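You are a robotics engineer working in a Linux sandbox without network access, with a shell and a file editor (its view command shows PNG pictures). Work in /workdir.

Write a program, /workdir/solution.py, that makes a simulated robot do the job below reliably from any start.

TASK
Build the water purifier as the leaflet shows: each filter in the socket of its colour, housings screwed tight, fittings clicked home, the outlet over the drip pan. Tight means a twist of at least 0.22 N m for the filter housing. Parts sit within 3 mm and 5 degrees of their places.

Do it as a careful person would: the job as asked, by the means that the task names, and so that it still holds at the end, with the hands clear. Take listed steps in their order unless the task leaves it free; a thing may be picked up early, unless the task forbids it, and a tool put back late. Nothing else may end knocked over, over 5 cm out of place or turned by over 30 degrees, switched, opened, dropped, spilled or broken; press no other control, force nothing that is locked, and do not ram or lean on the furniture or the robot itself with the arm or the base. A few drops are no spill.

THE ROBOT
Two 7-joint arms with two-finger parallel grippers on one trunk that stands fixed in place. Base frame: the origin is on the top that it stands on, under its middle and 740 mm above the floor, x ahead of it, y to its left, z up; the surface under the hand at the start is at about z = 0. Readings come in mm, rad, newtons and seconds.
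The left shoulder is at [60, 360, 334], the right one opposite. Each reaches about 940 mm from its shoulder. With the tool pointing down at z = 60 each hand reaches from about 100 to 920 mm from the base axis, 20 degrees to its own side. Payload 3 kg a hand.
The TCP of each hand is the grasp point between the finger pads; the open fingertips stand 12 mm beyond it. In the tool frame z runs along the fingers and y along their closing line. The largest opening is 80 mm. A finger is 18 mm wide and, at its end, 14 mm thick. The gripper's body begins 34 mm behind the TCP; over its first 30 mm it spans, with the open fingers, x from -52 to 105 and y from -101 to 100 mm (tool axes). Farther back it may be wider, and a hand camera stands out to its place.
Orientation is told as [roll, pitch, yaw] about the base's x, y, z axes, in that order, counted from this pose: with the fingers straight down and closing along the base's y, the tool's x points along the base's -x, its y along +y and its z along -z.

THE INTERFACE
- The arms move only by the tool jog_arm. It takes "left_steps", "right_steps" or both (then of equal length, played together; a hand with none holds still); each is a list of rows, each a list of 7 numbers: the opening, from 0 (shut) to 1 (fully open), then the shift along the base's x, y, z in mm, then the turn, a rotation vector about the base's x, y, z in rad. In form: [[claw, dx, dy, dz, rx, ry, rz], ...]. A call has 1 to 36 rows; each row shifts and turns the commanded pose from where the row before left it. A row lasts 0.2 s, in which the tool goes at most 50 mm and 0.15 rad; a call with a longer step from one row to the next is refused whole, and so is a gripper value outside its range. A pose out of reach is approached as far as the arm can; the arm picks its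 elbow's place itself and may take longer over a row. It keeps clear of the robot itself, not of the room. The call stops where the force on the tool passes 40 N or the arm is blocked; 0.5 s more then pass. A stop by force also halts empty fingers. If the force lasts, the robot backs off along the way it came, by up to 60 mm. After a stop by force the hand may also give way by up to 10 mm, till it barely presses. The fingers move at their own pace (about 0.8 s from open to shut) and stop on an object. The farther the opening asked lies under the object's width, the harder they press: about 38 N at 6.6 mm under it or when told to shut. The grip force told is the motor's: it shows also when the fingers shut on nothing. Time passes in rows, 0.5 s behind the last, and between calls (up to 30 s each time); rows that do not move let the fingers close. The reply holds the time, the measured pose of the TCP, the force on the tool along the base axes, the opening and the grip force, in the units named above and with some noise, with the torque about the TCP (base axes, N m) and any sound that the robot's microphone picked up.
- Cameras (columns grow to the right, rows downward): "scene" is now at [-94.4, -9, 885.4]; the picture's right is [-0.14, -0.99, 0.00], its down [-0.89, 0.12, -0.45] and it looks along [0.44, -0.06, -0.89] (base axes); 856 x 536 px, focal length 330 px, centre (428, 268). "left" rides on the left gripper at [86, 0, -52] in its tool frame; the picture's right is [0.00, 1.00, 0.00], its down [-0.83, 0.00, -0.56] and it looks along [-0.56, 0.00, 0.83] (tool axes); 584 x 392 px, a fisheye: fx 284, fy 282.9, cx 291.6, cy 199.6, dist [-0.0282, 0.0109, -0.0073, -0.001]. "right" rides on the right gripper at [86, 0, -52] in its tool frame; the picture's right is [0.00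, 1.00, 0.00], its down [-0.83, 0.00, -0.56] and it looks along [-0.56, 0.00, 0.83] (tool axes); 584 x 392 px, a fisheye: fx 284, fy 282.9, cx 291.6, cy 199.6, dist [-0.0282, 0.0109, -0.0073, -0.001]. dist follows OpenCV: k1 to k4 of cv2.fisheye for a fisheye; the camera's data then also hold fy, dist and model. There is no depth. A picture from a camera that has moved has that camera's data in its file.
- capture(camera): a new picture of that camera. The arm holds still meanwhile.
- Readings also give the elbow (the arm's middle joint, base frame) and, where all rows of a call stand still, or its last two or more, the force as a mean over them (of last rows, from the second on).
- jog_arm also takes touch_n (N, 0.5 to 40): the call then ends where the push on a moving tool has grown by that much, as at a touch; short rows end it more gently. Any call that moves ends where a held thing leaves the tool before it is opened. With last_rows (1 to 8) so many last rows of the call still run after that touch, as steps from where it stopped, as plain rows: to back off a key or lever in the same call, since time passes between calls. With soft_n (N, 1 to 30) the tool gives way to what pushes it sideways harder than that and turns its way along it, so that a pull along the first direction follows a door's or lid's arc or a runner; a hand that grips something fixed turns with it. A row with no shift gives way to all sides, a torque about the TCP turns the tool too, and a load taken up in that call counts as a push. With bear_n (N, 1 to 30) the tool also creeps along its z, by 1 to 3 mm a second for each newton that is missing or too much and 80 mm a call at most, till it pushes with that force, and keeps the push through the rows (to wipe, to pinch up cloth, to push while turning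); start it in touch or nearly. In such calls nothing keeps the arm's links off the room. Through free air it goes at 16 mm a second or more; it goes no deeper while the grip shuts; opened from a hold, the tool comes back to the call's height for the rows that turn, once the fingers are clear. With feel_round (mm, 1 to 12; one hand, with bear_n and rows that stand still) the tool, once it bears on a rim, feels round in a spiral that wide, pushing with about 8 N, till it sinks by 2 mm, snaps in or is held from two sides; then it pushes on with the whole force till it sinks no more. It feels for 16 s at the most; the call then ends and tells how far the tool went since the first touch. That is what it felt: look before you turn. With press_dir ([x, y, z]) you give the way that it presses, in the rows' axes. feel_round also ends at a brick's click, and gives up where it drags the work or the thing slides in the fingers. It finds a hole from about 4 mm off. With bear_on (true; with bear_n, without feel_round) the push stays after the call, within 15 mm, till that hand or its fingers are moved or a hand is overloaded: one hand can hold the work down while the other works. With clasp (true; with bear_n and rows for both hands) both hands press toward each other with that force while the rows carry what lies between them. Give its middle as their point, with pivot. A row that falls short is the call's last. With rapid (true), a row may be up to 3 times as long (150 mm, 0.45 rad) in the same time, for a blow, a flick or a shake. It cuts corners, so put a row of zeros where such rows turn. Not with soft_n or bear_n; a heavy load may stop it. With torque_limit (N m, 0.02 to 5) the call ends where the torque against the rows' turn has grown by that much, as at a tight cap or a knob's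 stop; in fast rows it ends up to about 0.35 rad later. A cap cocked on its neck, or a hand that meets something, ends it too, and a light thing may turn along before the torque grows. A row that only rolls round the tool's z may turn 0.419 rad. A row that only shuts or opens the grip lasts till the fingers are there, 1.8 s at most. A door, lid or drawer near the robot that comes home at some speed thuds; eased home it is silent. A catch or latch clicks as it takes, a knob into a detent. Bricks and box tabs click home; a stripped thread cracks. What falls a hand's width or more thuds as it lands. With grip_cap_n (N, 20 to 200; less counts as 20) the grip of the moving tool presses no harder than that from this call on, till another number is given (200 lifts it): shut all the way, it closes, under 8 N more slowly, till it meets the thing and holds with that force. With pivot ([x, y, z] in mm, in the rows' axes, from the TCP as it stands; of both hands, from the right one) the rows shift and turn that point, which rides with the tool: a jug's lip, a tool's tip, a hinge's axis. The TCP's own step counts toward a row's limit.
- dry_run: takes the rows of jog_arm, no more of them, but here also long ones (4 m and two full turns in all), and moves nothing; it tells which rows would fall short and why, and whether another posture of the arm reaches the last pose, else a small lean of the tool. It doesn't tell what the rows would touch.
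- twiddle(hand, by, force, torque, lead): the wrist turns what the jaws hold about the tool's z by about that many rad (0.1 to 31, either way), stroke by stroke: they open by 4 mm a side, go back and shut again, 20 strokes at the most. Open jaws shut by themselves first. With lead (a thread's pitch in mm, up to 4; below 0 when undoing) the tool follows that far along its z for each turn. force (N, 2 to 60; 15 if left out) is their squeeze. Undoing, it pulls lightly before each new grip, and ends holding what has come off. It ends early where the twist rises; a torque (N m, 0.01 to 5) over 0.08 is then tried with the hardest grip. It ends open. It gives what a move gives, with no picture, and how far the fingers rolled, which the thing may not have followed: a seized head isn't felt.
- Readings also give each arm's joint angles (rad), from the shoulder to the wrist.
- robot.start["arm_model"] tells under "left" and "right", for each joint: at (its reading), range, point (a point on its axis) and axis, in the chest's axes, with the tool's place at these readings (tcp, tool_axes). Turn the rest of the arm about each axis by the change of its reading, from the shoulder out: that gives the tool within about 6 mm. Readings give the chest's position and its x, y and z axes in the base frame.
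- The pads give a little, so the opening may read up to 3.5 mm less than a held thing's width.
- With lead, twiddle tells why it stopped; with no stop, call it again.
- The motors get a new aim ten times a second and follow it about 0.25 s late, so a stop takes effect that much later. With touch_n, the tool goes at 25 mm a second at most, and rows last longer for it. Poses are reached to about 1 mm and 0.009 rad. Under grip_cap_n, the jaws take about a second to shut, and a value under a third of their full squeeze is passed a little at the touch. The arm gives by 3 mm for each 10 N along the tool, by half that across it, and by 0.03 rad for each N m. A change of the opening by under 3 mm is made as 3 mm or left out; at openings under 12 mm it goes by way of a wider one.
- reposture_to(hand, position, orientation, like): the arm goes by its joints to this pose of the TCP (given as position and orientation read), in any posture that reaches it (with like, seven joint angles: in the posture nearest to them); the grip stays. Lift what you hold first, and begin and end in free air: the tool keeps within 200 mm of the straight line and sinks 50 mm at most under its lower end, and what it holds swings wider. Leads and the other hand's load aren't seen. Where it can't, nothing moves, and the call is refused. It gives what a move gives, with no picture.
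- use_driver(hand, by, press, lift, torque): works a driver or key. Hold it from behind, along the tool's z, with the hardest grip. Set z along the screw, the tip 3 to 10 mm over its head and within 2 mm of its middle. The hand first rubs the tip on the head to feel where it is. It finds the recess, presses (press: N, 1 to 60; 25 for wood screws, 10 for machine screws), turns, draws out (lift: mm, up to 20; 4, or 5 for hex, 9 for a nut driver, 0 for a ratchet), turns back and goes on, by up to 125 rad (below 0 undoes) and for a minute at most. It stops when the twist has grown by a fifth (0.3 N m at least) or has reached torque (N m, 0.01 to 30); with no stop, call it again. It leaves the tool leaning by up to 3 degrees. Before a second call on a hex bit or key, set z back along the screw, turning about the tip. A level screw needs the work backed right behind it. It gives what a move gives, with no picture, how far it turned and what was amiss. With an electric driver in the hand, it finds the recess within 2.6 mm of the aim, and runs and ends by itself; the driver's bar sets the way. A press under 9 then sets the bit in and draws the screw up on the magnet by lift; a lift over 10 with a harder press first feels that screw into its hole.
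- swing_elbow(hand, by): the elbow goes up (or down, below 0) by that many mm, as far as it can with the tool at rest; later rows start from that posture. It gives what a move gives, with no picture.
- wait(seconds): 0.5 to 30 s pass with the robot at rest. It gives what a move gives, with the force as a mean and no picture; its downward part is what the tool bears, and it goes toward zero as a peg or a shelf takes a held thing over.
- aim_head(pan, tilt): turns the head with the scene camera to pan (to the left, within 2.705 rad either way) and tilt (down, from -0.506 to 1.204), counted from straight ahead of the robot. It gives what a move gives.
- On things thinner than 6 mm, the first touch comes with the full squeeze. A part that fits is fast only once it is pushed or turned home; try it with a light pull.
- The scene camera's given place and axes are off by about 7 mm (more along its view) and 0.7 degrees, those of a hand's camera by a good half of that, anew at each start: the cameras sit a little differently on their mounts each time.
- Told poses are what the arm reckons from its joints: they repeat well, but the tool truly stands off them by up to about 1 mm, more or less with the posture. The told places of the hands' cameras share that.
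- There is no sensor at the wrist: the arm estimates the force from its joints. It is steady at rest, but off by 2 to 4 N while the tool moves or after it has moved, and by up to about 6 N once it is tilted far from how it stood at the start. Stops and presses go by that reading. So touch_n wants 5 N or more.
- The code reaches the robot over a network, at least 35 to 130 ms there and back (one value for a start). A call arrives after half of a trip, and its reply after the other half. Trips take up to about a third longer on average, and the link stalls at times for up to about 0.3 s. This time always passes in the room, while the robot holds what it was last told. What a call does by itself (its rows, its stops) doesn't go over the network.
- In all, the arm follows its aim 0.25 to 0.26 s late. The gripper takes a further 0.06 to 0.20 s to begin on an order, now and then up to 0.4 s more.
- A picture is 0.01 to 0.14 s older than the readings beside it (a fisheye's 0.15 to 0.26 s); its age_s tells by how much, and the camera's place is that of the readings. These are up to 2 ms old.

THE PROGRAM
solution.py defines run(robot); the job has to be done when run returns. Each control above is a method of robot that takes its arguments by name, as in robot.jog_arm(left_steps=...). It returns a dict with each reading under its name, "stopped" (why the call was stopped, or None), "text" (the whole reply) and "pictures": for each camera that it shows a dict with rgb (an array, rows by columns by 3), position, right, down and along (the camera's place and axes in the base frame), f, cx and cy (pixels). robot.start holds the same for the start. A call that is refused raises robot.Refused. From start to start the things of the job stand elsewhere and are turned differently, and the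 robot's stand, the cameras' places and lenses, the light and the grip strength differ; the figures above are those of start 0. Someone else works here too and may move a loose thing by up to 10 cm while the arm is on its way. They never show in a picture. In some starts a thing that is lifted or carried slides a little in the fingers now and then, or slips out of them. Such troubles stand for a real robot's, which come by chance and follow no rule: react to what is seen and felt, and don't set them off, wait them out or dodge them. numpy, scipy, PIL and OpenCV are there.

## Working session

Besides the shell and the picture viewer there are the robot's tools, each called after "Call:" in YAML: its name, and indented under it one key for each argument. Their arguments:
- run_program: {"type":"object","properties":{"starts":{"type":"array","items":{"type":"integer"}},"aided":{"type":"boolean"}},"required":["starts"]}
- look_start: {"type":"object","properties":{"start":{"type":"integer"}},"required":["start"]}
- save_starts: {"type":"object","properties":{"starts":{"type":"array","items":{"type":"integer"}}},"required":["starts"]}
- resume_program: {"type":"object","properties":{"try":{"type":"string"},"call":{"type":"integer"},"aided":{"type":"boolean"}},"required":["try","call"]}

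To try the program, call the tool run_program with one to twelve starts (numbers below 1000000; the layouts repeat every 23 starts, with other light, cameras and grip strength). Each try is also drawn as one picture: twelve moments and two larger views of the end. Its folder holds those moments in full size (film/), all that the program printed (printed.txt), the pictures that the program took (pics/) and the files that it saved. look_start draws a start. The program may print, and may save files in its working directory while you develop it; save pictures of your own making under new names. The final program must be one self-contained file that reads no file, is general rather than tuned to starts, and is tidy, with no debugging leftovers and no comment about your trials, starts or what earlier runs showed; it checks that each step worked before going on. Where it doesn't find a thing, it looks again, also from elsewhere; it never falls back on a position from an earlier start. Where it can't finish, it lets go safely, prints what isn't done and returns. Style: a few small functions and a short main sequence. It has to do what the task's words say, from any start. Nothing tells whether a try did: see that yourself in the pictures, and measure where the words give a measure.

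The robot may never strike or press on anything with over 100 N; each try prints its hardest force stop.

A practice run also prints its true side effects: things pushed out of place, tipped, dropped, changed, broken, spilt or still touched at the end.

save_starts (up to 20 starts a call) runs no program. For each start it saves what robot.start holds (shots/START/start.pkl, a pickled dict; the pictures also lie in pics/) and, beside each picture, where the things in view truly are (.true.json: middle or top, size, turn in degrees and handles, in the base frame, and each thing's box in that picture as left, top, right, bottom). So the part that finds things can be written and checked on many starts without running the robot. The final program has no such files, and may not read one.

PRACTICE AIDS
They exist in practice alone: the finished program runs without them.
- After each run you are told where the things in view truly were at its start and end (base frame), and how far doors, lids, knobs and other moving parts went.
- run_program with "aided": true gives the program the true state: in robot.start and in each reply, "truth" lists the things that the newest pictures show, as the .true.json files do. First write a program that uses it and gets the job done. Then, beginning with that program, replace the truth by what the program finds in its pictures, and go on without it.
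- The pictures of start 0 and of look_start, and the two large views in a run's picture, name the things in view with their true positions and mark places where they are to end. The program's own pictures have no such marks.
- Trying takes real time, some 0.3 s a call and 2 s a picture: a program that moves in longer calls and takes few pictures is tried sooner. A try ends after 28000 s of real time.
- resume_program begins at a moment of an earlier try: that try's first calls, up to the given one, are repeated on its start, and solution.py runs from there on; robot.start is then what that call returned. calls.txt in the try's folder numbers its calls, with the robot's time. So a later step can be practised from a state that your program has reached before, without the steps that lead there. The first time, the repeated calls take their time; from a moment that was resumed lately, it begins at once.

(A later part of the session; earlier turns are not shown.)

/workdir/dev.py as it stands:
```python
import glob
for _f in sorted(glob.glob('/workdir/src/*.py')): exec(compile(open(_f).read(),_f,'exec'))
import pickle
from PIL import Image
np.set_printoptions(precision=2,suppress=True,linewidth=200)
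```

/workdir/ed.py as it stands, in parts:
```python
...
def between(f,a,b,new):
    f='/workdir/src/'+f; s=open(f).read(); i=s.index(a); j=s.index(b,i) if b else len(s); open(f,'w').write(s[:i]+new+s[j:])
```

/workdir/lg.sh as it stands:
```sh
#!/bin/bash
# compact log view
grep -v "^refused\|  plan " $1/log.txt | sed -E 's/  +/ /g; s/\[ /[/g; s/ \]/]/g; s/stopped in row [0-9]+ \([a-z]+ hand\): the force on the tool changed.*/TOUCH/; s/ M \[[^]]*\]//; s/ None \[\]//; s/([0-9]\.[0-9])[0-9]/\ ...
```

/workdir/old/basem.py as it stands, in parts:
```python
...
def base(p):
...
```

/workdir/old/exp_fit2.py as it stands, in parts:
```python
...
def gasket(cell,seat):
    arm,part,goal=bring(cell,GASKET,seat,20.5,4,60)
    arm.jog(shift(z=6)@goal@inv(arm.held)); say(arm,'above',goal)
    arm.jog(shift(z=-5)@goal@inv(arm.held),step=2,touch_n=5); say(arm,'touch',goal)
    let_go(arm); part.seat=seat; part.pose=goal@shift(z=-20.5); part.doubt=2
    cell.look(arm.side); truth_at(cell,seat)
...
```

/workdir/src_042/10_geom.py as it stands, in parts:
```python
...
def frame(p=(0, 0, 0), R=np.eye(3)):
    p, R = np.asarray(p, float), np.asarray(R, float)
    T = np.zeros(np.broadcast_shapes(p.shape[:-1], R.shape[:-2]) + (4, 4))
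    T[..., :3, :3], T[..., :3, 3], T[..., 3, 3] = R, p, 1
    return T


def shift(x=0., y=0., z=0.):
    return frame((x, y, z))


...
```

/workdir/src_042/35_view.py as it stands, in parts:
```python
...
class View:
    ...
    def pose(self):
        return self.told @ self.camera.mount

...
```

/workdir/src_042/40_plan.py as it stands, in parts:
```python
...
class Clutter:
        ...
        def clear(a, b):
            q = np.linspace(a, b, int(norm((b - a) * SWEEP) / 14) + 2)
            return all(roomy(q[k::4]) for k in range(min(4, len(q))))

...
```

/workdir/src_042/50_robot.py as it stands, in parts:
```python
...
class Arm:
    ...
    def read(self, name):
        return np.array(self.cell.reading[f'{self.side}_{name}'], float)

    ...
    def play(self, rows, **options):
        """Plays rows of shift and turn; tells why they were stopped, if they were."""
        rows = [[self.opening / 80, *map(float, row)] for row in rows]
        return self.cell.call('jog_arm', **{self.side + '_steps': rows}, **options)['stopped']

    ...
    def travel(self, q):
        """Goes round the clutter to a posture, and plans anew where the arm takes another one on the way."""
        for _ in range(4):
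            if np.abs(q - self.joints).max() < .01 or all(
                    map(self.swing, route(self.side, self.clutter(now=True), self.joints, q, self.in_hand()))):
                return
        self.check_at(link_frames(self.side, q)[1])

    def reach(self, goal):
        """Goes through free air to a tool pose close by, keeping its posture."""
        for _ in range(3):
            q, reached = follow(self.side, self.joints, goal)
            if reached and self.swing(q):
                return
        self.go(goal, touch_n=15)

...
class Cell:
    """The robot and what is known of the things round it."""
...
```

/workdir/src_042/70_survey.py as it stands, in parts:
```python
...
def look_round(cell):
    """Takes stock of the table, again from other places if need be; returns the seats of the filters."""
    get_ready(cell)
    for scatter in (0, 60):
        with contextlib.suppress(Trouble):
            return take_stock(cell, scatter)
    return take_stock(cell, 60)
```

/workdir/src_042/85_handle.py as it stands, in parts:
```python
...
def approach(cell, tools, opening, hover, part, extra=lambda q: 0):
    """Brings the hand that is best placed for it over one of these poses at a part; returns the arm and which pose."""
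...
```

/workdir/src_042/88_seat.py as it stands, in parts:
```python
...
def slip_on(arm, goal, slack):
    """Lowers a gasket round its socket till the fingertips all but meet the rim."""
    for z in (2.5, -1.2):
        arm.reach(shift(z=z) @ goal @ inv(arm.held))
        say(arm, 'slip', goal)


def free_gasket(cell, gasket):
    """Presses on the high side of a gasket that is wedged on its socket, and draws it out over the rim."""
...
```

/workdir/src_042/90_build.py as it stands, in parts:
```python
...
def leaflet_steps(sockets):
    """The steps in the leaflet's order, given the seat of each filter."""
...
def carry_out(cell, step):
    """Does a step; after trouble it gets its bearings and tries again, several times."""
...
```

```bash
cd /workdir; cat src/85_handle.py src/88_seat.py
```

```text
# ---------------------------------------------------------------- handling parts

def hover_over(arm, tool, q, height):
    arm.cell.use(arm, follow(arm.side, q, shift(z=height) @ tool)[0])


def approach(cell, tools, opening, hover, part, extra=lambda q: 0):
    """Brings the hand that is best placed for it over one of these poses at a part; returns the arm and which pose."""
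    rated = [rate(arm.side, arm.clutter(cell.things(part)), tools, hand_balls(opening), hover) for arm in cell.arms]
    costs = [cost + extra(q) + np.minimum(cost, 5).mean() + .2 * (arm is not cell.active) for arm, (cost, q) in zip(cell.arms, rated)]
    side, k = np.unravel_index(np.argmin(costs), np.shape(costs))
    if np.isinf(costs[side][k]):
        raise Blocked(f'no hand can reach the {part.kind.name}', part)
    arm = cell.arms[side]
    arm.grip(opening, grip_cap_n=FIRM)
    hover_over(arm, tools[k], rated[side][1][k], hover)
    return arm, k


def check_neighbours(cell, view, point, *but):
    for part in cell.loose():
        if part in cell.things(*but) and norm(part.middle - point) < 200 and has_left(cell, part, [view]):
            cell.lose(part)
            raise Trouble(f'the {part.kind.name} has been moved')


def sight_part(cell, part, view):
    """Measures a part's pose anew from close by; tells how that differs from the pose that was planned for."""
    before, reverse = part.pose, frame(part.middle) @ HALF_TURN[1] @ frame(-part.middle)
    poses = [before] if upright(before) or astray(part) else [before, reverse @ before]
    guesses = [Thing(part.shape, pose, 0, part.kind) for pose in poses]
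    support = [settle(guess, [view], cell.things(part), widths=WIDE) - .08 * k for k, guess in enumerate(guesses)]
    if max(support) > .4:
        part.pose = guesses[np.argmax(support)].pose
    log('  sight', part.kind.name, np.round(support, 2), (part.pose - before)[:3, 3], off(cell, part))
    if max(support) <= (.2 if astray(part) else .4) or norm(part.pose[:3, 3] - before[:3, 3]) > 8:
        cell.lose(part)
        raise Trouble(f'the {part.kind.name} is not where it was')
    return part.pose @ inv(before)


def take(cell, part, hold, start):
    """Looks at a part from above, grips it and lifts it; returns the arm."""
    arm, kind = cell.arms[hold[0]], part.kind
    grasp, width = kind.grasps[hold[1]], kind.widths[hold[1]]
    log('  take', kind.name, arm.side, 't%.0f' % cell.reading['time'], 'grasp', hold[1], 'w', width, 'lean %.0f' % np.degrees(np.arccos(-(start.poses[hold] @ grasp)[2, 2])), 'hover', start.hover, 'open', start.openings[hold[1]])
    part.failed.append(hold)
    arm.grip(start.openings[hold[1]])
    hover_over(arm, start.poses[hold] @ grasp, start.q[hold], start.hover)
    view = cell.look(arm.side)
    pose = sight_part(cell, part, view) @ start.poses[hold]
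    check_neighbours(cell, view, part.middle, part)
    arm.sink(shift(z=min(start.hover, 27 + part.middle[2] * 2 - (pose @ grasp)[2, 3])) @ pose @ grasp)
    arm.sink(pose @ grasp)
    arm.grip(0, grip_cap_n=kind.squeeze)
    log('    gap', arm.gap, arm.read('finger_force'), p6(inv(pose @ grasp) @ arm.tool))
    if not max(width - 4, 1) < arm.gap < width + 4:
        cell.lose(part)
        raise Trouble(f'the fingers did not close on the {kind.name}')
    arm.load, arm.held, arm.hold = part, inv(arm.tool) @ pose, hold
    if kind is GASKET and hold[1] < kind.usual:
        arm.held = inv(grasp)
    arm.jog(shift(z=start.hover) @ arm.tool, step=25)
    log('    lifted', arm.gap, arm.read('finger_force'))
    part.failed.clear()
    return arm


def watch_load(arm, view):
    """Follows a load that has slid in the fingers; along the line of sight only where the picture is very plain."""
    part, grip = arm.load, arm.tool @ turn(1, np.arctan2(*-EYE[[0, 2], 3]))
    part.pose = arm.tool @ arm.held

    def fitted(spreads, widths=(10, 7, 5, 3, 2, 1.5, 1), aside=0, skew=0):
        guess = Thing(part.shape, grip @ nudge([aside, 0, 0, 0, 0, skew]) @ inv(grip) @ part.pose, 0, part.kind)
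        return settle(guess, [view], [], spreads, widths, grip), guess

    support, guess = fitted((4, .3, 4, .02, .1, .05))
    first = support; steady = 0
    if support < .75:
        steady = fitted((1, 1, .03, .001, .001, .001), (3, 2, 1.5, 1))[0]
        spreads = (4, .3, .03, .003, .1 if norm(arm.held[:3, 3]) > 35 else .001, .1)
        fits = [fitted(spreads, aside=aside, skew=skew) for aside in (0, -7, 7) for skew in (0, -.2, .2) if steady < .45]
        support, guess = max([(max(steady + .12, .45), part)] + fits, key=lambda pair: pair[0])
    foot = (inv(grip) @ (guess.pose - part.pose))[:3, 3]
    slid = norm(foot * (1, 1, .4)) > part.kind.blur or norm(rotvec(guess.pose @ inv(part.pose))) > .09
    log('    held %.2f %.2f %.2f' % (first, steady, support), foot, p6(inv(grip) @ guess.pose @ inv(part.pose) @ grip)[3:], 'SLID' * bool(slid), 'fit', off(arm.cell, guess), 'pick', off(arm.cell, part))
    if slid:
        arm.held = inv(arm.tool) @ guess.pose


def withdraw(arm):
    """Takes the hand off its work by the way that leaves most room."""
    back, up = -arm.tool[:3, 2], np.array([0, 0, 1.])
    ways = np.array([60 * up, 45 * up + 25 * back, 20 * up + 50 * back, 60 * back])
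    paths = frame(ways[:, None] * np.linspace(.1, 1, 10)[:, None]) @ arm.tool
    room = arm.clutter(now=True).room(carry(paths, hand_balls(arm.gap))).min(-1)
    reached = follow(arm.side, np.tile(arm.joints, (len(ways), 1)), paths[:, -1])[1]
    arm.jog(paths[np.argmax(np.minimum(room, 1.5).sum(1) + 5 * reached + ways[:, 2] / 200), -1], step=15)


def let_go(arm, pose):
    """Opens the fingers, leaving the load at a pose, and withdraws."""
    part, arm.load, part.pose = arm.load, None, pose
    arm.grip(min(80, part.kind.widths[arm.hold[1]] + PLAY))
    withdraw(arm)


def lower(arm, goal, step=3):
    """Lowers the load toward a pose till it touches, and a little farther if it does not."""
    arm.jog(shift(z=-6) @ goal @ inv(arm.held), step=step, touch_n=6)


def set_down(arm, goal, q):
    """Sets the load down on the table and looks where it has come to rest."""
    cell, part = arm.cell, arm.load
    hover_over(arm, goal @ inv(arm.held), q, HOVER)
    arm.reach(shift(z=25) @ goal @ inv(arm.held))
    view = cell.look(arm.side)
    watch_load(arm, view)
    check_neighbours(cell, view, goal[:3, 3])
    arm.go(shift(z=15) @ goal @ inv(arm.held), touch_n=8)
    lower(arm, goal)
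    say(arm, 'down', goal)
    rested, level = as_rested(part.kind, goal)
    let_go(arm, rested if level else goal)
    if level:
        sight_part(cell, part, cell.look(arm.side))
    else:
        refind(cell, part)


def shelve(cell, part):
    """Takes a part to a free spot by any grasp, and turns it toward one of its usual ways to rest."""
    kind, start = part.kind, pickups(cell, part, spare=True)
    costs = start.costs + [12 * releases(kind, inv(grasp), width)[1].min() + (k >= kind.usual) if np.isfinite(start.costs[:, k]).any()
                           else 0 for k, (width, grasp) in enumerate(zip(kind.widths, kind.grasps))]
    log('  shelve', kind.name, 'pick %.1f all %.1f' % (start.costs.min(), costs.min()))
    if np.isinf(costs.min()) or len(part.failed) > 2:
        raise Blocked(f'no way to move the {kind.name}', part)
    arm = take(cell, part, np.unravel_index(costs.argmin(), costs.shape), start)
    set_down(arm, *choose_spot(arm))


def ways_out(cell, part):
    """Level shifts that bring a part into the open, and a cost for each."""
    ways, things = 45 * ALL_ROUND[:, :3, 0], cell.things(part)
    paths = carry(frame(ways[:, None] * [[.3], [.6], [1]] + (0, 0, 3)) @ part.pose, part.kind.balls * (1, 1, 1, 0))
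    hindered = -Clutter([Thing(thing.shape, thing.pose, 1) for thing in things]).room(paths).clip(None, 0).min(-1).sum(-1)
    room = np.min([distance(thing.shape, thing.pose, part.middle + ways + (0, 0, 35)) for thing in things], 0)
    brink = (np.abs(part.middle + ways - cell.middle)[:, :2] - TABLE / 2 + 150).max(1).clip(0)
    costs = .4 * hindered + (brink - room) / 6
    return ways[np.argsort(costs)[:8]], np.sort(costs)[:8]


def drag(cell, part):
    """Draws a part that no grasp gets at into the open, with closed fingertips pressed on its top."""
    points, hand = apply(part.pose, part.kind.points), hand_balls(0)
    tops = np.random.default_rng().choice(points[points[:, 2] > points[:, 2].max() - 3], 12)
    tools = (frame(tops)[:, None, None] @ ALL_ROUND[:, None] @ low_grasps(0, 0, (0, -15, 15, -30, 30, 50))).reshape(-1, 4, 4)
    ways, costs = ways_out(cell, part)
    clutter = cell.active.clutter(cell.things(part))
    room = np.array([[clutter.room(carry(frame(way * k) @ tools, hand)).min(1) for k in (.3, .6, 1)] for way in ways])
    costs = np.where(room.min(1) > .5, costs[:, None], np.inf)
    extra = costs.min(0) + norm(tools[:, :2, 3] - part.middle[:2], axis=1) / 10 + 2 * tools[:, 2, 2]
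    arm, k = approach(cell, tools, 0, 60, part, lambda q: extra)
    way = ways[costs[:, k].argmin()]
    log('  drag', part.kind.name, part.middle.round(), way.round(), 'lean %.0f' % np.degrees(np.arccos(-tools[k, 2, 2])), 't%.0f' % cell.reading['time'])
    arm.reach(shift(z=15) @ tools[k])
    arm.jog(shift(z=-8) @ tools[k], step=2, touch_n=5)
    say(arm, 'touch')
    arm.press(6)
    arm.jog(frame(way) @ arm.tool, step=2.5, touch_n=12)
    say(arm, 'dragged')
    withdraw(arm)
    part.failed.clear()
    refind(cell, part)


# ---------------------------------------------------------------- putting parts in

TIGHT = .55
TAPS = frame(np.r_[1.4 * ALL_ROUND[[0, 12, 4, 16, 8, 20], :3, 0], 3.3 * ALL_ROUND[[3, 15, 9, 21, 0, 12, 6, 18], :3, 0]])


def height(arm, goal):
    return (arm.tool @ arm.held - goal)[2, 3]


def slip_on(arm, goal, slack):
    """Lowers a gasket round its socket till the fingertips all but meet the rim."""
    for z in (2.5, -1.2):
        arm.reach(shift(z=z) @ goal @ inv(arm.held))
        say(arm, 'slip', goal)


def free_gasket(cell, gasket):
    """Presses on the high side of a gasket that is wedged on its socket, and draws it out over the rim."""
    high = frame((cell.base.pose @ gasket.seat)[:3, 3], rot(2, np.arctan2(*-gasket.pose[1::-1, 2])))
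    tools = high @ shift(27, 0, 54) @ HALF_TURN @ DOWN
    arm, k = approach(cell, tools, 0, 30, gasket)
    arm.reach(tools[k])
    idle, drawn = arm.read('force')[2], 0
    arm.jog(shift(z=-22) @ tools[k], step=2, touch_n=6)
    for _ in range(30):
        pressing = arm.read('force')[2] > idle + 8
        drawn += pressing
        if drawn > 8:
            break
        arm.play([np.r_[high[:3, 0] if pressing else (0, 0, -1.5), 0, 0, 0]])
        log('    free', drawn, (inv(high) @ arm.tool)[:3, 3], arm.read('force'))
    arm.jog(shift(z=70) @ arm.tool)


def slide_in(arm, goal, slack):
    """Lowers a part into its seat; where it stops on a rim, presses and tries a little to each side while the grip holds steady."""
    def on_rim():
        return slack < height(arm, goal) < slack + 10 and abs(arm.gap - gap) < .6

    gap = arm.gap
    lower(arm, goal)
    say(arm, 'touch', goal)
    for aside in TAPS:
        if on_rim():
            arm.press(9)
            say(arm, 'bear', goal)
        if on_rim():
            arm.jog(shift(z=5) @ arm.tool)
            arm.jog(shift(z=height(arm, goal)) @ aside @ goal @ inv(arm.held))
            lower(arm, aside @ goal)
            say(arm, 'touch', goal)
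    if not -9 < height(arm, goal) < slack + 1.5:
        raise Trouble(f'the {arm.load.kind.name} does not go into its seat')


def push_in(arm, goal, slack):
    """Pushes a filter into its socket till it sinks no more."""
    slide_in(arm, goal, slack)
    for force in (9, 18, 22, 22, 25, 25):
        before = height(arm, goal)
        arm.press(force)
        say(arm, 'push', goal)
        if force > 18 and before - height(arm, goal) < .5:
            break
    if height(arm, goal) > slack / 2:
        raise Trouble(f'the {arm.load.kind.name} does not go home')


def click_in(arm, goal, slack):
    """Pushes a fitting onto its pegs, harder and harder, till it is heard to click."""
    arm.cell.heard = ''
    slide_in(arm, goal, slack)
    arm.grip(0, grip_cap_n=FIRM)
    for force in (20, 26, 31, 36):
        if 'snap' not in arm.cell.heard:
            arm.shove(force)
            say(arm, 'push', goal)
    if 'snap' not in arm.cell.heard:
        raise Trouble(f'the {arm.load.kind.name} does not click')


def screw_tight(cell, step):
    """Grips a housing's cap from above and turns it down its thread till the twist rises."""
    housing = step.part
    tools = housing.pose @ ALL_ROUND @ grasp(0, 0, 94)
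    arm, k = approach(cell, tools, 72, 45, housing, lambda q: .5 * (q[:, 6] + .8) ** 2)
    arm.reach(shift(z=25) @ tools[k])
    arm.go(tools[k], touch_n=8)
    for _ in range(3):
        reply = cell.call('twiddle', hand=arm.side, by=10, force=30, torque=TIGHT, lead=4)
        step.rolled += float(re.search(r'fingers rolled: (\S+)', reply['text'])[1])
        step.tight = step.rolled > 14 and 'twist' in (reply['stopped'] or '')
        housing.seat = step.seat @ shift(z=step.stop * max(0, 1 - step.rolled / 15))
        housing.pose = cell.base.pose @ housing.seat
        log('    rolled %.1f' % step.rolled, 't%.0f' % reply['time'], (arm.tool - tools[k])[:3, 3])
        if step.tight or step.rolled > 19:
            break
    arm.jog(shift(z=50) @ arm.tool)
    if not step.tight:
        raise Trouble('the housing does not screw tight')


def seems_moved(cell, view, goal):
    """Whether a picture that looks down on the base fails to show it in its place."""
    whole, support = sight_base(cell, [view], cell.base.pose)
    log('    whole %.2f n%d z%.0f' % (support, whole.seen, view.pose[2, 3]), (whole.pose @ inv(cell.base.pose) @ goal - goal)[:2, 3], base_off(cell, 0))
    return view.pose[2, 3] > TOP + 70 and whole.seen > 20 and (support < .3 or norm(whole.pose @ inv(cell.base.pose) @ goal - goal) > 6)


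def sight_seat(arm, view, goal):
    """Corrects a pose on the base by where the picture shows the sockets and pegs round it."""
    cell, near = arm.cell, goal[:3, 3]
    shape = [solid for solid in BASE[2:] if norm((cell.base.pose @ solid.at)[:3, 3] - near) < 125]
    guesses = [Thing(shape, shift(*start) @ cell.base.pose, 0) for start in ((0, 0), (3, 0), (-3, 0), (0, 3), (0, -3))]
    support = [settle(guess, [view], cell.things(cell.base) + [arm.load], (3, 3, .3, .001, .001, .005),
                      (12, 9, 6, 4, 3, 2, 1.5, 1), frame(near)) for guess in guesses]
    seen = guesses[np.argmax(support)].pose @ inv(cell.base.pose) @ goal
    log('    close %.2f' % max(support), (seen - goal)[:3, 3])
    return seen if max(support) > .4 and norm((seen - goal)[:3, 3]) < 3 else goal


def sits(cell, part, views):
    """Whether pictures show a part in its seat. A gasket that sticks on its socket is given that pose."""
    part.pose = cell.base.pose @ part.seat
    guess, others = Thing(part.shape, part.pose, 0, part.kind), cell.things(part)
    support = settle(guess, views, others, (1.5, 1.5, 1, .02, .02, .02), (4, 3, 2, 1.5, 1, 1))
    log('    sits %.2f' % support, p6(inv(cell.base.pose @ part.seat) @ guess.pose))
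    if part.kind is not GASKET:
        return support > .33
    ways = shift(3.5, 0, 16.5) @ turn(1, .42), shift(0, 0, 12) @ turn(1, .15)
    stuck = [Thing(part.shape, part.pose @ T @ way, 0, GASKET) for T in ALL_ROUND[::3] for way in ways]
    supports = [settle(other, views, others, (2, 2, 2, .1, .1, .1), (7, 5, 4, 3, 2, 1.5, 1)) for other in stuck]
    log('    hangs %.2f' % max(supports), p6(inv(part.pose) @ stuck[np.argmax(supports)].pose))
    if max(supports) > max(.45, support + .1) and stuck[np.argmax(supports)].pose[2, 3] > TOP + 5:
        part.pose = stuck[np.argmax(supports)].pose
        return False
    return support > .55 and norm((guess.middle - part.middle) * (1, 1, .5)) < 4
```

```bash
cd /workdir; cat src/90_build.py
```

```text
# ---------------------------------------------------------------- building

class Step:
    """A part's seat on the base and how it is put in. Counted up from the seat: entry is where the part meets the
    base, stop where the hand lets go of it, and slack how much higher it may seem to be once it has gone in.
    The hand leans by no more than lean, in degrees."""

    def __init__(self, name, kind, seat, put_in, entry, stop=0., slack=5., lean=180):
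        self.name, self.kind, self.seat, self.put_in = name, kind, seat, put_in
        self.entry, self.stop, self.slack, self.lean = entry, stop, slack, np.radians(lean)
        self.part, self.tried, self.doubted, self.rolled, self.tight = None, [], False, 0., kind is not HOUSING


def leaflet_steps(sockets):
    """The steps in the leaflet's order, given the seat of each filter."""
    return ([Step(f'gasket {k}', GASKET, seat, slip_on, 22, 20.5, lean=5) for k, seat in enumerate(SEATS, 1)]
            + [Step(kind.name, kind, seat, push_in, 22, slack=14) for kind, seat in zip(FILTERS, sockets)]
            + [Step(f'housing {k}', HOUSING, seat @ shift(z=8), slide_in, 88, 10, 2.5) for k, seat in enumerate(SEATS, 1)]
            + [Step(f'jumper {k}', JUMPER, seat, click_in, 9, lean=50) for k, seat in enumerate(JUMPER_SEATS, 1)]
            + [Step('gauge', GAUGE, GAUGE_SEAT, click_in, 9), Step('knob', KNOB, KNOB_SEAT, click_in, 9),
               Step('drip pan', PAN, PAN_SEAT, slide_in, 5, slack=2), Step('drip grid', GRID, PAN_SEAT @ shift(z=4), slide_in, 14, 3),
               Step('outlet', OUTLET, OUTLET_SEAT @ turn(2, -.018), click_in, 9)])


def make_room(cell, step):
    """Before a tall part goes in, moves the parts away that it would wall in."""
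    for part in cell.loose() if step.kind in (*FILTERS, HOUSING) else ():
        if part in cell.things() and part.kind not in FILTERS and norm(part.middle - (cell.base.pose @ step.seat)[:3, 3]) < 220:
            if pickups(cell, part, towers(cell)).costs.min() > pickups(cell, part).costs.min() + 2.5:
                log('  walled in', part.kind.name, part.middle)
                shelve(cell, part)


def fetch(cell, step):
    """Brings a part over its seat, by way of stopovers where it needs a new grasp; returns the arm and the pose."""
    kind, parts = step.kind, [part for part in cell.loose(step.kind) if part.pose is not None]
    if not parts:
        raise Trouble(f'no {kind.name} is to be seen')
    for _ in range(4):
        seats = cell.base.pose @ step.seat @ shift(z=step.stop) @ kind.alike
        home = Holds(cell, kind, seats, cell.things(*parts[:len(parts) == 1]), step.entry - step.stop + 45)
        home.shun(step.tried)
        home.costs[:, -kind.grasps[:kind.usual, 2, 2] < np.cos(step.lean)] = np.inf
        part, start = min(((part, pickups(cell, part)) for part in parts),
                          key=lambda pair: min((pair[1].costs + home.costs).min(), pair[1].costs.min() + 2 * DETOUR))
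        hold, goal = choose(cell, part, start, home)
        arm, parts = take(cell, part, hold, start), [part]
        if goal is home:
            step.tried.append(hold)
            hover_over(arm, home.poses[hold] @ inv(arm.held), home.q[hold], home.hover)
            return arm, home.poses[hold]
        set_down(arm, goal.poses[hold], goal.q[hold])
    raise Trouble(f'no good grasp of the {kind.name}')


def place(cell, step):
    """Fetches a part, lines it up with its seat by a picture of both, and puts it in."""
    arm, goal = fetch(cell, step)
    over = shift(z=step.entry - step.stop)
    arm.sink(shift(z=12) @ over @ goal @ inv(arm.held))
    view = cell.look(arm.side)
    watch_load(arm, view)
    if not step.doubted and seems_moved(cell, view, goal):
        step.doubted = True
        raise Trouble('the base has been moved')
    goal = sight_seat(arm, view, goal)
    arm.reach(shift(z=5) @ over @ goal @ inv(arm.held))
    step.put_in(arm, goal, step.slack)
    step.part, arm.load.seat = arm.load, step.seat @ shift(z=0 if step.tight else step.stop)
    step.part.doubt = 2
    let_go(arm, cell.base.pose @ step.part.seat)


def confirm(cell, step):
    """Looks whether the part sits and the base has stayed: from where the hand is, and if need be from all round."""
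    part = step.part
    for pushes_left in (2, 1, 0):
        views = [cell.look(cell.active.side)]
        if base_stays(cell, views) and sits(cell, part, views) or sits(cell, part, refind_base(cell)):
            return truth_at(cell, part.seat, 12)
        if not (pushes_left and part.kind is GASKET and part.pose[2, 3] > TOP + 5):
            break
        free_gasket(cell, part)
    part.seat, step.part = None, None
    cell.lose(part)
    raise Trouble(f'the {part.kind.name} does not sit in its place')


def tidy_up(cell):
    """Brings the parts that lie anyhow to rest on the table, the topmost first."""
    for _ in range(6):
        if strays := [part for part in cell.loose() if part.pose is not None and astray(part)]:
            shelve(cell, max(strays, key=lambda part: part.middle[2]))


def install(cell, step):
    step.part = step.part or next((part for part in cell.parts if part.kind is step.kind and part.seat is step.seat), None)
    if step.part is None:
        tidy_up(cell)
        make_room(cell, step)
        place(cell, step)
    if not step.tight:
        screw_tight(cell, step)
    confirm(cell, step)


def unblock(cell, part):
    """Gets at a part: by a spare grasp, by moving a neighbour that is in the way, or by drawing it into the open."""
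    def movable(thing):
        return len(thing.failed) < 3 and np.isfinite(pickups(cell, thing, spare=True).costs).any()

    def hinders(other):
        pose, other.pose = other.pose, None
        freed, other.pose = part.seat is not None or movable(part), pose
        return freed

    if part.seat is None and movable(part):
        return shelve(cell, part)
    near = [other for other in cell.loose() if other in cell.things(part) and norm(other.middle - part.middle) < 200]
    near = [other for other in sorted(near, key=lambda other: norm(other.middle - part.middle))[:4] if movable(other)]
    if other := next(filter(hinders, near), None):
        return shelve(cell, other)
    if part.seat is None:
        try:
            drag(cell, part)
        except Blocked:
            if not near:
                raise
            shelve(cell, near[0])


def free_hand(arm):
    """Takes a hand off its work, and sets down what it holds."""
    if not arm.load:
        arm.grip(min(80, max(arm.opening, arm.gap + PLAY)))
        return withdraw(arm)
    arm.jog(shift(z=max(30, 130 - (arm.tool @ arm.held)[2, 3] + 30 * (arm.load.kind is HOUSING))) @ arm.tool)
    set_down(arm, *choose_spot(arm))


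def recover(cell, trouble):
    if isinstance(trouble, Blocked) and not cell.active.load:
        return unblock(cell, trouble.part)
    cell.leads.append(spot := cell.active.tool[:3, 3] * (1, 1, 0))
    free_hand(cell.active)
    search(cell, spot)


def carry_out(cell, step):
    """Does a step; after trouble it gets its bearings and tries again, several times."""
    trouble = None
    for _ in range(14):
        try:
            if trouble:
                recover(cell, trouble)
            log('STEP', step.name, 't%.0f' % cell.reading['time'])
            return install(cell, step)
        except Trouble as caught:
            trouble = caught
            log('!!', caught, 't%.0f' % cell.reading['time'])
    raise trouble


def give_up(arm):
    """Empties a hand: at a free spot if it can, else by lowering its load till that rests."""
    with contextlib.suppress(Trouble):
        free_hand(arm)
    if arm.load:
        with contextlib.suppress(Trouble):
            arm.jog(shift(z=-arm.tool[2, 3]) @ arm.tool, touch_n=6)
            let_go(arm, arm.tool @ arm.held)


def run(robot):
    cell, steps = Cell(robot), leaflet_steps(SEATS)
    try:
        steps = leaflet_steps(look_round(cell))
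        with contextlib.suppress(Trouble):
            if cell.lost():
                search(cell, cell.base.middle)
        while steps:
            carry_out(cell, steps[0])
            save(cell)
            steps.pop(0)
    except (Trouble, robot.Refused) as trouble:
        print(f'Stopped because {trouble}. Not done: {", ".join(step.name for step in steps)}.')
        give_up(cell.active)
    for arm in cell.arms:
        with contextlib.suppress(Trouble):
            arm.travel(PARKED)
```

```bash
cd /workdir; ./lg.sh runs/042_start97 170 | sed -n '372,412p;484,560p' | cut -c1-150
```

```text
 whole 0.8 n46 z154 [0.5 0.2] true [-0.6 -0.6] 0.4
 close 0.4 [0.3 0.5 0.]
 touch t1715 [-0.8 0.3 6.3 -0.1 0.0 -0.1] F [1.1 3.2 3.] gap 70.1 TOUCH
 bear t1716 [-1.2 0.8 6.0 0.1 0.3 0.0] F [-2.4 0.4 9.8] gap 70.1 None ['stops so far: 2, the hardest at 53 N']
 touch t1719 [-0.6 2.2 6.4 0.0 -0.0 0.0] F [-1.1 2. 1.1] gap 70.1 TOUCH
 bear t1721 [-1.2 2.4 6.6 0.2 0.0 0.] F [1.6 -0.3 11.6] gap 70.1 None ['stops so far: 2, the hardest at 53 N']
 touch t1723 [-0.3 -1.1 6.0 -0.3 0.4 0.0] F [-0.9 0.9 0.9] gap 70.1 TOUCH
 bear t1725 [-1.4 -0.0 5.6 0.2 1.1 0.2] F [-1. 1.9 6.5] gap 70.1 None ['stops so far: 2, the hardest at 53 N']
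 touch t1728 [-1.4 1.4 6.2 0.2 0.1 -0.3] F [-0.9 1. 0.1] gap 70.1 TOUCH
 bear t1729 [-2.7 1.3 6.3 0.3 0.2 -0.3] F [0.7 -1. 15.3] gap 70.1 None ['stops so far: 2, the hardest at 53 N']
 touch t1732 [1.5 -0.9 6.0 -0.3 0.1 0.1] F [0. 2.2 1.8] gap 70.1 TOUCH
 bear t1733 [0.5 -0.4 5.8 -0.4 0.1 0.3] F [-1.5 1.7 8.2] gap 70.1 None ['stops so far: 2, the hardest at 53 N']
 touch t1736 [-0.9 0.7 6.5 0.0 0.1 -0.2] F [1.3 0.5 2.3] gap 70.1 TOUCH
 bear t1738 [-2.5 0.5 5.8 0.3 0.8 -0.2] F [-1.2 -1.5 10.9] gap 70.1 None ['stops so far: 2, the hardest at 53 N']
 touch t1740 [0.4 1.4 6.2 0.1 0.1 0.0] F [0.1 1.5 1.] gap 70.1 TOUCH
 bear t1742 [0.4 1.7 6.1 0.5 0.1 -0.0] F [0.6 1.3 7.6] gap 70.1 None ['stops so far: 2, the hardest at 53 N']
 touch t1745 [-2.7 2.4 6.2 0.1 0.0 -0.0] F [0.8 2.2 0.6] gap 70.1 TOUCH
 bear t1746 [-2.7 2.8 6.1 0.2 0.1 -0.1] F [0.6 3.2 6.6] gap 70.1 None ['stops so far: 2, the hardest at 53 N']
 touch t1749 [1.8 -1.7 6.1 0.1 0.0 -0.0] F [1. 2.1 0.4] gap 70.1 TOUCH
 bear t1751 [1.6 -0.9 5.7 -0.4 0.2 0.3] F [0.6 1.7 8.3] gap 70.1 None ['stops so far: 2, the hardest at 53 N']
 touch t1753 [-2.4 -1.8 6.3 0.1 0.5 -0.2] F [0.2 0.5 0.9] gap 70.1 TOUCH
 bear t1755 [-3.1 -1.4 6.1 0.1 0.5 -0.2] F [-0.9 0.5 9.9] gap 70.1 None ['stops so far: 2, the hardest at 53 N']
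 touch t1758 [1.8 2.4 6.1 0.3 0.2 0.2] F [0.6 2.8 1.2] gap 70.1 TOUCH
 bear t1759 [1.6 2.7 6.1 0.3 0.2 0.2] F [-0.1 -1.3 10.9] gap 70.1 None ['stops so far: 2, the hardest at 53 N']
 touch t1762 [-0.6 2.6 6.4 0.1 -0.0 -0.2] F [1.8 1.5 1.1] gap 70.1 TOUCH
 bear t1764 [-1.7 3.3 6.3 0.2 0.2 -0.2] F [-1. 0. 16.3] gap 70.1 None ['stops so far: 2, the hardest at 53 N']
 touch t1766 [-0.7 -3.2 6.0 -0.0 0.4 -0.2] F [0.8 1. 0.8] gap 70.1 TOUCH
 bear t1768 [-0.5 -2.9 5.9 0.2 0.3 0.2] F [1. 2.1 5.2] gap 70.1 None ['stops so far: 2, the hardest at 53 N']
 touch t1770 [-2.9 -0.5 6.5 -0.2 -0.1 -0.3] F [1.4 1.8 2.] gap 70.1 TOUCH
 bear t1772 [-3.2 -0.1 6.1 0.0 0.2 -0.1] F [-0.7 1.2 8.4] gap 70.1 None ['stops so far: 2, the hardest at 53 N']
 touch t1775 [3.1 -0.3 5.9 0.2 -0.0 -0.1] F [0.1 2. 0.6] gap 70.1 TOUCH
!! the drip pan does not go into its seat t1775
 held 0.8 0.0 0.8 [0.0 0.4 3.4] [0.0 -1.8 -0.2] fit err [2.5 1.8 -3.5] pick err [1. 0.3 -1.]
 down t1789 [-0.6 0.7 -0.3 0.1 0.1 0.0] F [-0.4 1.8 2.3] gap 70.1 TOUCH
 sight drip pan [0.8] [0.0 4.0 -0.1] err [0.1 0.5 -0.1]
 refind base 0.9 [0.3 -0.0 -0.0 0.0 0. -0.]
 true [-0.5 -0.2] 0.4
 place [271. 123. 0.] t1809
STEP drip pan t1832
 take drip pan right t1832 grasp 0 w 71 lean 0 hover 90 open 80
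 sight drip pan [0.8] [0.4 0.3 -0.1] err [0.5 0.9 -0.2]
 touch t2054 [-3.9 2.6 11.1 0.2 0.2 0.2] F [1. 1.3 2.7] gap 8.6 TOUCH
 bear t2055 [-4.2 3.1 11.2 0.2 0.1 0.3] F [-0.3 0.1 10.2] gap 8.6 None ['stops so far: 2, the hardest at 53 N']
 touch t2058 [2.2 -3.2 11.8 -0.2 0.1 -0.2] F [2.3 2.8 2.1] gap 8.6 TOUCH
 bear t2059 [1.3 -3.0 11.9 -0.2 0.2 -0.0] F [1.6 2. 7.3] gap 8.6 None ['stops so far: 2, the hardest at 53 N']
 touch t2062 [-1.8 -2.5 11.6 0.1 -0.2 -0.2] F [-0.1 2.1 1.8] gap 8.6 TOUCH
 bear t2064 [-1.8 -2.4 11.6 0.1 -0.4 -0.2] F [-0.5 1. 7.3] gap 8.6 None ['stops so far: 2, the hardest at 53 N']
 touch t2068 [1.4 1.7 11.7 -0.3 0.1 0.3] F [-1. 0.9 2.9] gap 8.6 TOUCH
 bear t2069 [1.3 1.8 11.7 -0.3 0.0 0.3] F [-1.4 -0.5 8.9] gap 8.6 None ['stops so far: 2, the hardest at 53 N']
 touch t2072 [-0.0 3.6 11.4 0.1 0.1 -0.2] F [1.2 1. 2.4] gap 8.6 TOUCH
 bear t2074 [-0.3 3.8 11.4 0.1 0.0 -0.2] F [0.8 0. 8.1] gap 8.6 None ['stops so far: 2, the hardest at 53 N']
 touch t2076 [0.8 -3.9 11.9 -0.2 -0.3 0.2] F [1.5 0.6 2.3] gap 8.6 TOUCH
 bear t2078 [0.7 -4.1 11.9 -0.3 -0.4 0.2] F [1. -0.7 8.2] gap 8.6 None ['stops so far: 2, the hardest at 53 N']
 touch t2081 [-3.4 0.7 11.4 0.2 0.2 -0.2] F [-0.4 2.5 2.2] gap 8.6 TOUCH
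 bear t2082 [-3.7 0.4 11.4 0.1 0.2 -0.2] F [-1.2 0.6 9.4] gap 8.6 None ['stops so far: 2, the hardest at 53 N']
 touch t2085 [2.7 -0.9 11.8 -0.3 0.1 0.2] F [0.6 2. 2.] gap 8.6 TOUCH
!! the outlet does not go into its seat t2085
 held 0.6 0.1 0.4 [0. 0. 0.] [-0. 0. 0.] fit pick 
 down t2098 [-0.6 0.0 -0.2 -0.0 -0.0 -0.0] F [0.8 2.3 2.] gap 8.6 TOUCH
 sight outlet [0.0] [0. 0. 0.] 
!! the outlet is not where it was t2103
 refind base 0.9 [-0.3 -0.0 -0.0 0.0 0. 0.0]
 true [-0.5 -0.6] 0.4
 place [274. 203. 0.] t2119
 guesses [('outlet', 0.3, 0.2), ('outlet', 0.3, 0.2), ('outlet', 0.4, 0.2), ('outlet', 0.3, 0.2)]
 place [540. -118. 0.] t2143
 guesses [('outlet', 0.3, 0.9), ('outlet', 0.3, 0.9), ('outlet', 0.1, 0.9), ('outlet', 0.4, 0.6)]
 found outlet [458. -92. 14.] tilt 97 [0.3 0.9] 
STEP outlet t2190
 take outlet left t2190 grasp 4 w 9 lean 27 hover 90 open 24
 sight outlet [0.8 0.0] [1.7 0.4 0.0] 
 gap 8.6 36.0 [-0.1 -0.2 0.1 0.0 0.0 0.2]
 lifted 8.6 36.7
 held 0.4 0.1 0.5 [10.6 -0.0 0.0] [-0.1 4.3 1.3] SLID fit pick 
 down t2232 [0.2 0.2 1.2 -0.0 -0.2 0.1] F [0.2 -0.7 5.8] gap 8.6 TOUCH
 sight outlet [0.2] [0. 0. 0.] 
!! the outlet is not where it was t2236
 refind base 0.9 [0.1 0.1 -0.0 0. 0. 0.0]
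 true [-0.6 -0.4] 0.4
 place [380. -98. 0.] t2260
 guesses [('outlet', 0.2, 0.5), ('outlet', 0.3, 0.4), ('outlet', 0.1, 0.3), ('outlet', 0.1, 0.3)]
 sweep 330 [('outlet', [391.0, -97.0, 65.0], np.float64(0.9)), ('outlet', [331.0, 232.0, 66.0], np.float64(0.5)), ('outlet', [337.0, 202.0, 83.0], np.
 place [331. 232. 66.] t2330
 guesses [('outlet', 0.4, 0.2), ('outlet', 0.2, 0.2), ('outlet', 0.3, 0.2), ('outlet', 0.3, 0.2)]
 place [331. 162. 80.] t2367
 guesses [('outlet', 0.3, 0.3), ('outlet', 0.2, 0.3), ('outlet', 0.3, 0.3), ('outlet', 0.3, 0.2)]
 sweep 2000 [('outlet', [391.0, -97.0, 65.0], np.float64(1.0)), ('outlet', [335.0, 218.0, 87.0], np.float64(0.4)), ('outlet', [342.0, 177.0, 89.0], np
 place [339. 317. 69.] t2455
 guesses [('outlet', 0.3, 0.3), ('outlet', 0.4, 0.3), ('outlet', 0.3, 0.3), ('outlet', 0.3, 0.3)]
 found outlet [390. -98. 65.] tilt 0 [0.2 0.5] 
STEP outlet t2494
 take outlet right t2494 grasp 31 w 9 lean 20 hover 90 open 24
 sight outlet [0.8] [1.1 1.1 -0.0] 
 gap 8.6 35.7 [0.4 0.0 -0.2 -0.1 -0.0 -0.0]
 lifted 8.6 36.4
 held 0.5 0.5 0.7 [0. 0. 0.] [0. -0. 0.] fit pick 
 whole 0.8 n30 z267 [-0.4 -0.] true [-0.6 -0.4] 0.4
 close 0.3 [-6.3 -1.1 0.0]
 touch t2533 [-0.3 0.4 2.5 0.2 -0.0 0.1] F [-1.4 1.8 1.6] gap 8.6 TOUCH
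 push t2537 [-0.5 -0.2 2.4 -0.1 -0.0 -0.2] F [-1.5 2.4 3.] gap 8.6 TOUCH
 * jog_arm t2540 TOUCH
 push t2540 [-0.1 -1.2 0.9 -0.2 -0.1 -0.4] F [-3.4 -0.2 2.4] gap 8.6 TOUCH
 base 0.8 [0.2 -0.1 -0.0] true [-0.6 -0.4] 0.4
 sits 0.5 [-0.4 -0.1 0.2 0.3 0.5 1.0]
```

```bash
cd /workdir; for s in 96 97 101 107 108 113; do echo == $s; ./lg.sh runs/042_start$s 120 | grep -E "^!!|drag|shelve" ; ./lg.sh runs/042_start$s 120 | grep "truth" | grep -v "tilt 0"; tail -1 runs/042_start$s/calls.txt | cut -c1-80; done; cat xp.py | head -40; cat ed.py; cat last.py
```

```text
== 96
930 1794.6 s reposture_to
== 97
!! the gasket is not where it was t370
!! the drip pan does not go into its seat t1775
!! the outlet does not go into its seat t2085
!! the outlet is not where it was t2103
!! the outlet is not where it was t2236
1399 2550.6 s reposture_to
== 101
!! the fingers did not close on the gasket t124
917 1687.4 s reposture_to
== 107
1022 1919.5 s reposture_to
== 108
!! the housing is not where it was t845
!! the jumper does not go into its seat t1580
!! the jumper slipped out of the fingers t1584
 shelve jumper pick 0.7 all 0.9
1215 2168.0 s reposture_to
== 113
!! the gasket does not sit in its place t339
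 shelve gasket pick 0.8 all 0.8
 truth membrane filter [0.0 -0.2 48.1] yaw 151.0 tilt 1 [40.0, 136.0]
1139 2070.6 s reposture_to
import dev
from dev import *
rng=np.random.default_rng()
def resume(robot,run='025'):
    S=os.getcwd().split('start')[-1]
    cell=Cell(robot); load(cell,f'/workdir/runs/{run}_start{S}/survey.pkl')
    for arm in cell.arms:
        x,y,z=arm.tool[:3,3]; arm.jog(shift(min(0,560-x),0,max(0,450-z))@arm.tool,step=40)
    for arm in cell.arms: arm.travel(PARKED)
    return cell
def over(cell,tools,opening,things,hover=45):
    rated=[rate(a.side,a.clutter(things),tools,hand_balls(opening),hover) for a in cell.arms]
    s=np.argmin([c.min()+.5*(a is not cell.active) for a,(c,_) in zip(cell.arms,rated)]); arm,(c,q)=cell.arms[s],rated[s]; k=c.argmin()
    if np.isinf(c[k]): raise Trouble('no way')
    arm.grip(opening); hover_over(arm,tools[k],q[k],hover); return arm,tools[k],k
def state(cell,part,tag):
    v=[cell.look(cell.active.side)]; ok=sits(cell,part,v); log('  STATE',tag,ok,'tilt %.0f'%np.degrees(np.arccos(part.pose[2,2].clip(-1,1)))); truth_at(cell,part.seat,20); return ok
def ring_in_tool(arm):
    t=min((t for t in TRUTH if t['name']=='gasket'),key=lambda t:norm(t['centre']-arm.tool[:3,3]))
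    return apply(inv(arm.tool),np.array([t['centre']],float))[0].round(1),t['tilt']
def restore(robot,d,k):
    cell=Cell(robot); load(cell,d+'/survey.pkl'); r=pickle.load(open(d+'/p%03d.pkl'%k,'rb'))
    cell.base.pose=r['base']
    for p,(pose,seat) in zip(cell.parts,r['parts']): p.pose,p.seat=pose,seat
    for n,(m,w) in r['cams'].items(): cell.cameras[n].mount,cell.cameras[n].woods=m,w
    cell.active=[a for a in cell.arms if a.side==r['name']][0]; save(cell,'survey.pkl')
    return cell
def drop_test(cell,kind,steps,n):
    step=[s for s in steps if s.kind is kind][0]
    parts=[p for p in cell.loose(kind) if p.pose is not None]; part=parts[rng.integers(len(parts))]
    start=pickups(cell,part); hold=np.unravel_index(start.costs.argmin(),start.costs.shape)
    if np.isinf(start.costs.min()): raise Trouble('no')
    arm=take(cell,part,hold,start); R0=(arm.tool@arm.held)[:3,:3]
    for _ in range(300):
        p=apply(cell.base.pose,np.array([[rng.uniform(-200,200),rng.uniform(-105,70),0.]]))[0]
        R=rot(2,rng.uniform(-3.1,3.1))@Rotation.from_rotvec(-rotvec(R0@rot(2,-np.arctan2(R0[1,0],R0[0,0])))*0+rng.normal(0,.25,3)).as_matrix()@R0
        T=frame(p,R)@frame(-kind.middle); low=apply(T,kind.balls[:,:3])[:,2].min()
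        T=shift(z=rng.uniform(*((110,190) if cell.parts[8].seat is None else (90,190)))-low)@T; tool=T@inv(arm.held); v=rot(2,rng.uniform(0,6.3))[:,0]*rng.uniform(3,25)
        with unknown_space(cell,[box(WOOD,(-230,-130,0),(230,130,70),cell.base.pose,step=500)]):
            c,q=rate(arm.side,arm.clutter(),np.array([tool,frame(3*v)@tool]),arm.in_hand(),hover=0)
def sub(f,a,b):
    f='/workdir/src/'+f; s=open(f).read(); assert s.count(a)==1,(f,a,s.count(a)); open(f,'w').write(s.replace(a,b))
def between(f,a,b,new):
    f='/workdir/src/'+f; s=open(f).read(); i=s.index(a); j=s.index(b,i) if b else len(s); open(f,'w').write(s[:i]+new+s[j:])
import sys,glob
from PIL import Image,ImageDraw
runs=sys.argv[1:]; n=len(runs); W=3
sheet=Image.new('RGB',(584*W,392*((n+W-1)//W)))
for i,d in enumerate(runs):
    f=sorted(glob.glob(d+'/pics/*.png'),key=lambda f:int(f.split('/')[-1].split('_')[0]))[-1]
    im=Image.open(f).convert('RGB'); ImageDraw.Draw(im).text((4,4),f,fill='yellow'); sheet.paste(im,(584*(i%W),392*(i//W)))
sheet.save('v/a.png')
```

```bash
cd /workdir; python3 - <<'E'
from ed import *
between('88_seat.py',"def free_gasket","def slide_in",'''def free_gasket(cell, gasket):
    """Presses on the high side of a gasket that is wedged on its socket, and draws it out and down, clear of the rim."""
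    high = frame((cell.base.pose @ gasket.seat)[:3, 3], rot(2, np.arctan2(*-gasket.pose[1::-1, 2])))
    tools = high @ shift(27, 0, 54) @ HALF_TURN @ DOWN
    arm, k = approach(cell, tools, 0, 30, gasket)
    arm.reach(tools[k])
    down, out = np.r_[-high[:3, 2], 0, 0, 0], np.r_[high[:3, 0], 0, 0, 0]
    arm.play([down] * 15 + [out] * 6 + [down] * 3, touch_n=22)
    log('    free', (inv(high) @ arm.tool)[:3, 3], arm.read('force'), cell.reading['stopped'])
    arm.play([down] * 8, touch_n=5)
    log('    free', (inv(high) @ arm.tool)[:3, 3], arm.read('force'), cell.reading['stopped'])
    arm.jog(shift(z=70) @ arm.tool)


''')
E
cat > solution.py <<'E'
import sys; sys.path.insert(0,'/workdir')
import dev
from dev import *
rng=np.random.default_rng()
def bad_slip(arm, goal, slack):
    a=rng.uniform(0,6.3); r=rng.uniform(1.8,3.0) if BAD else 0; BAD.clear()
    log('    OFFSET %.1f'%r)
    slip_on(arm, shift(r*np.cos(a),r*np.sin(a))@goal, slack)
BAD=[]
def run(robot):
    cell=Cell(robot); steps=leaflet_steps(look_round(cell))[:4]
    try:
        for step in steps:
            BAD.append(1); step.put_in=bad_slip; carry_out(cell,step)
    except Trouble as t: print(t)
    for arm in cell.arms: arm.travel(PARKED)
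E
```

```text
(no output)
```

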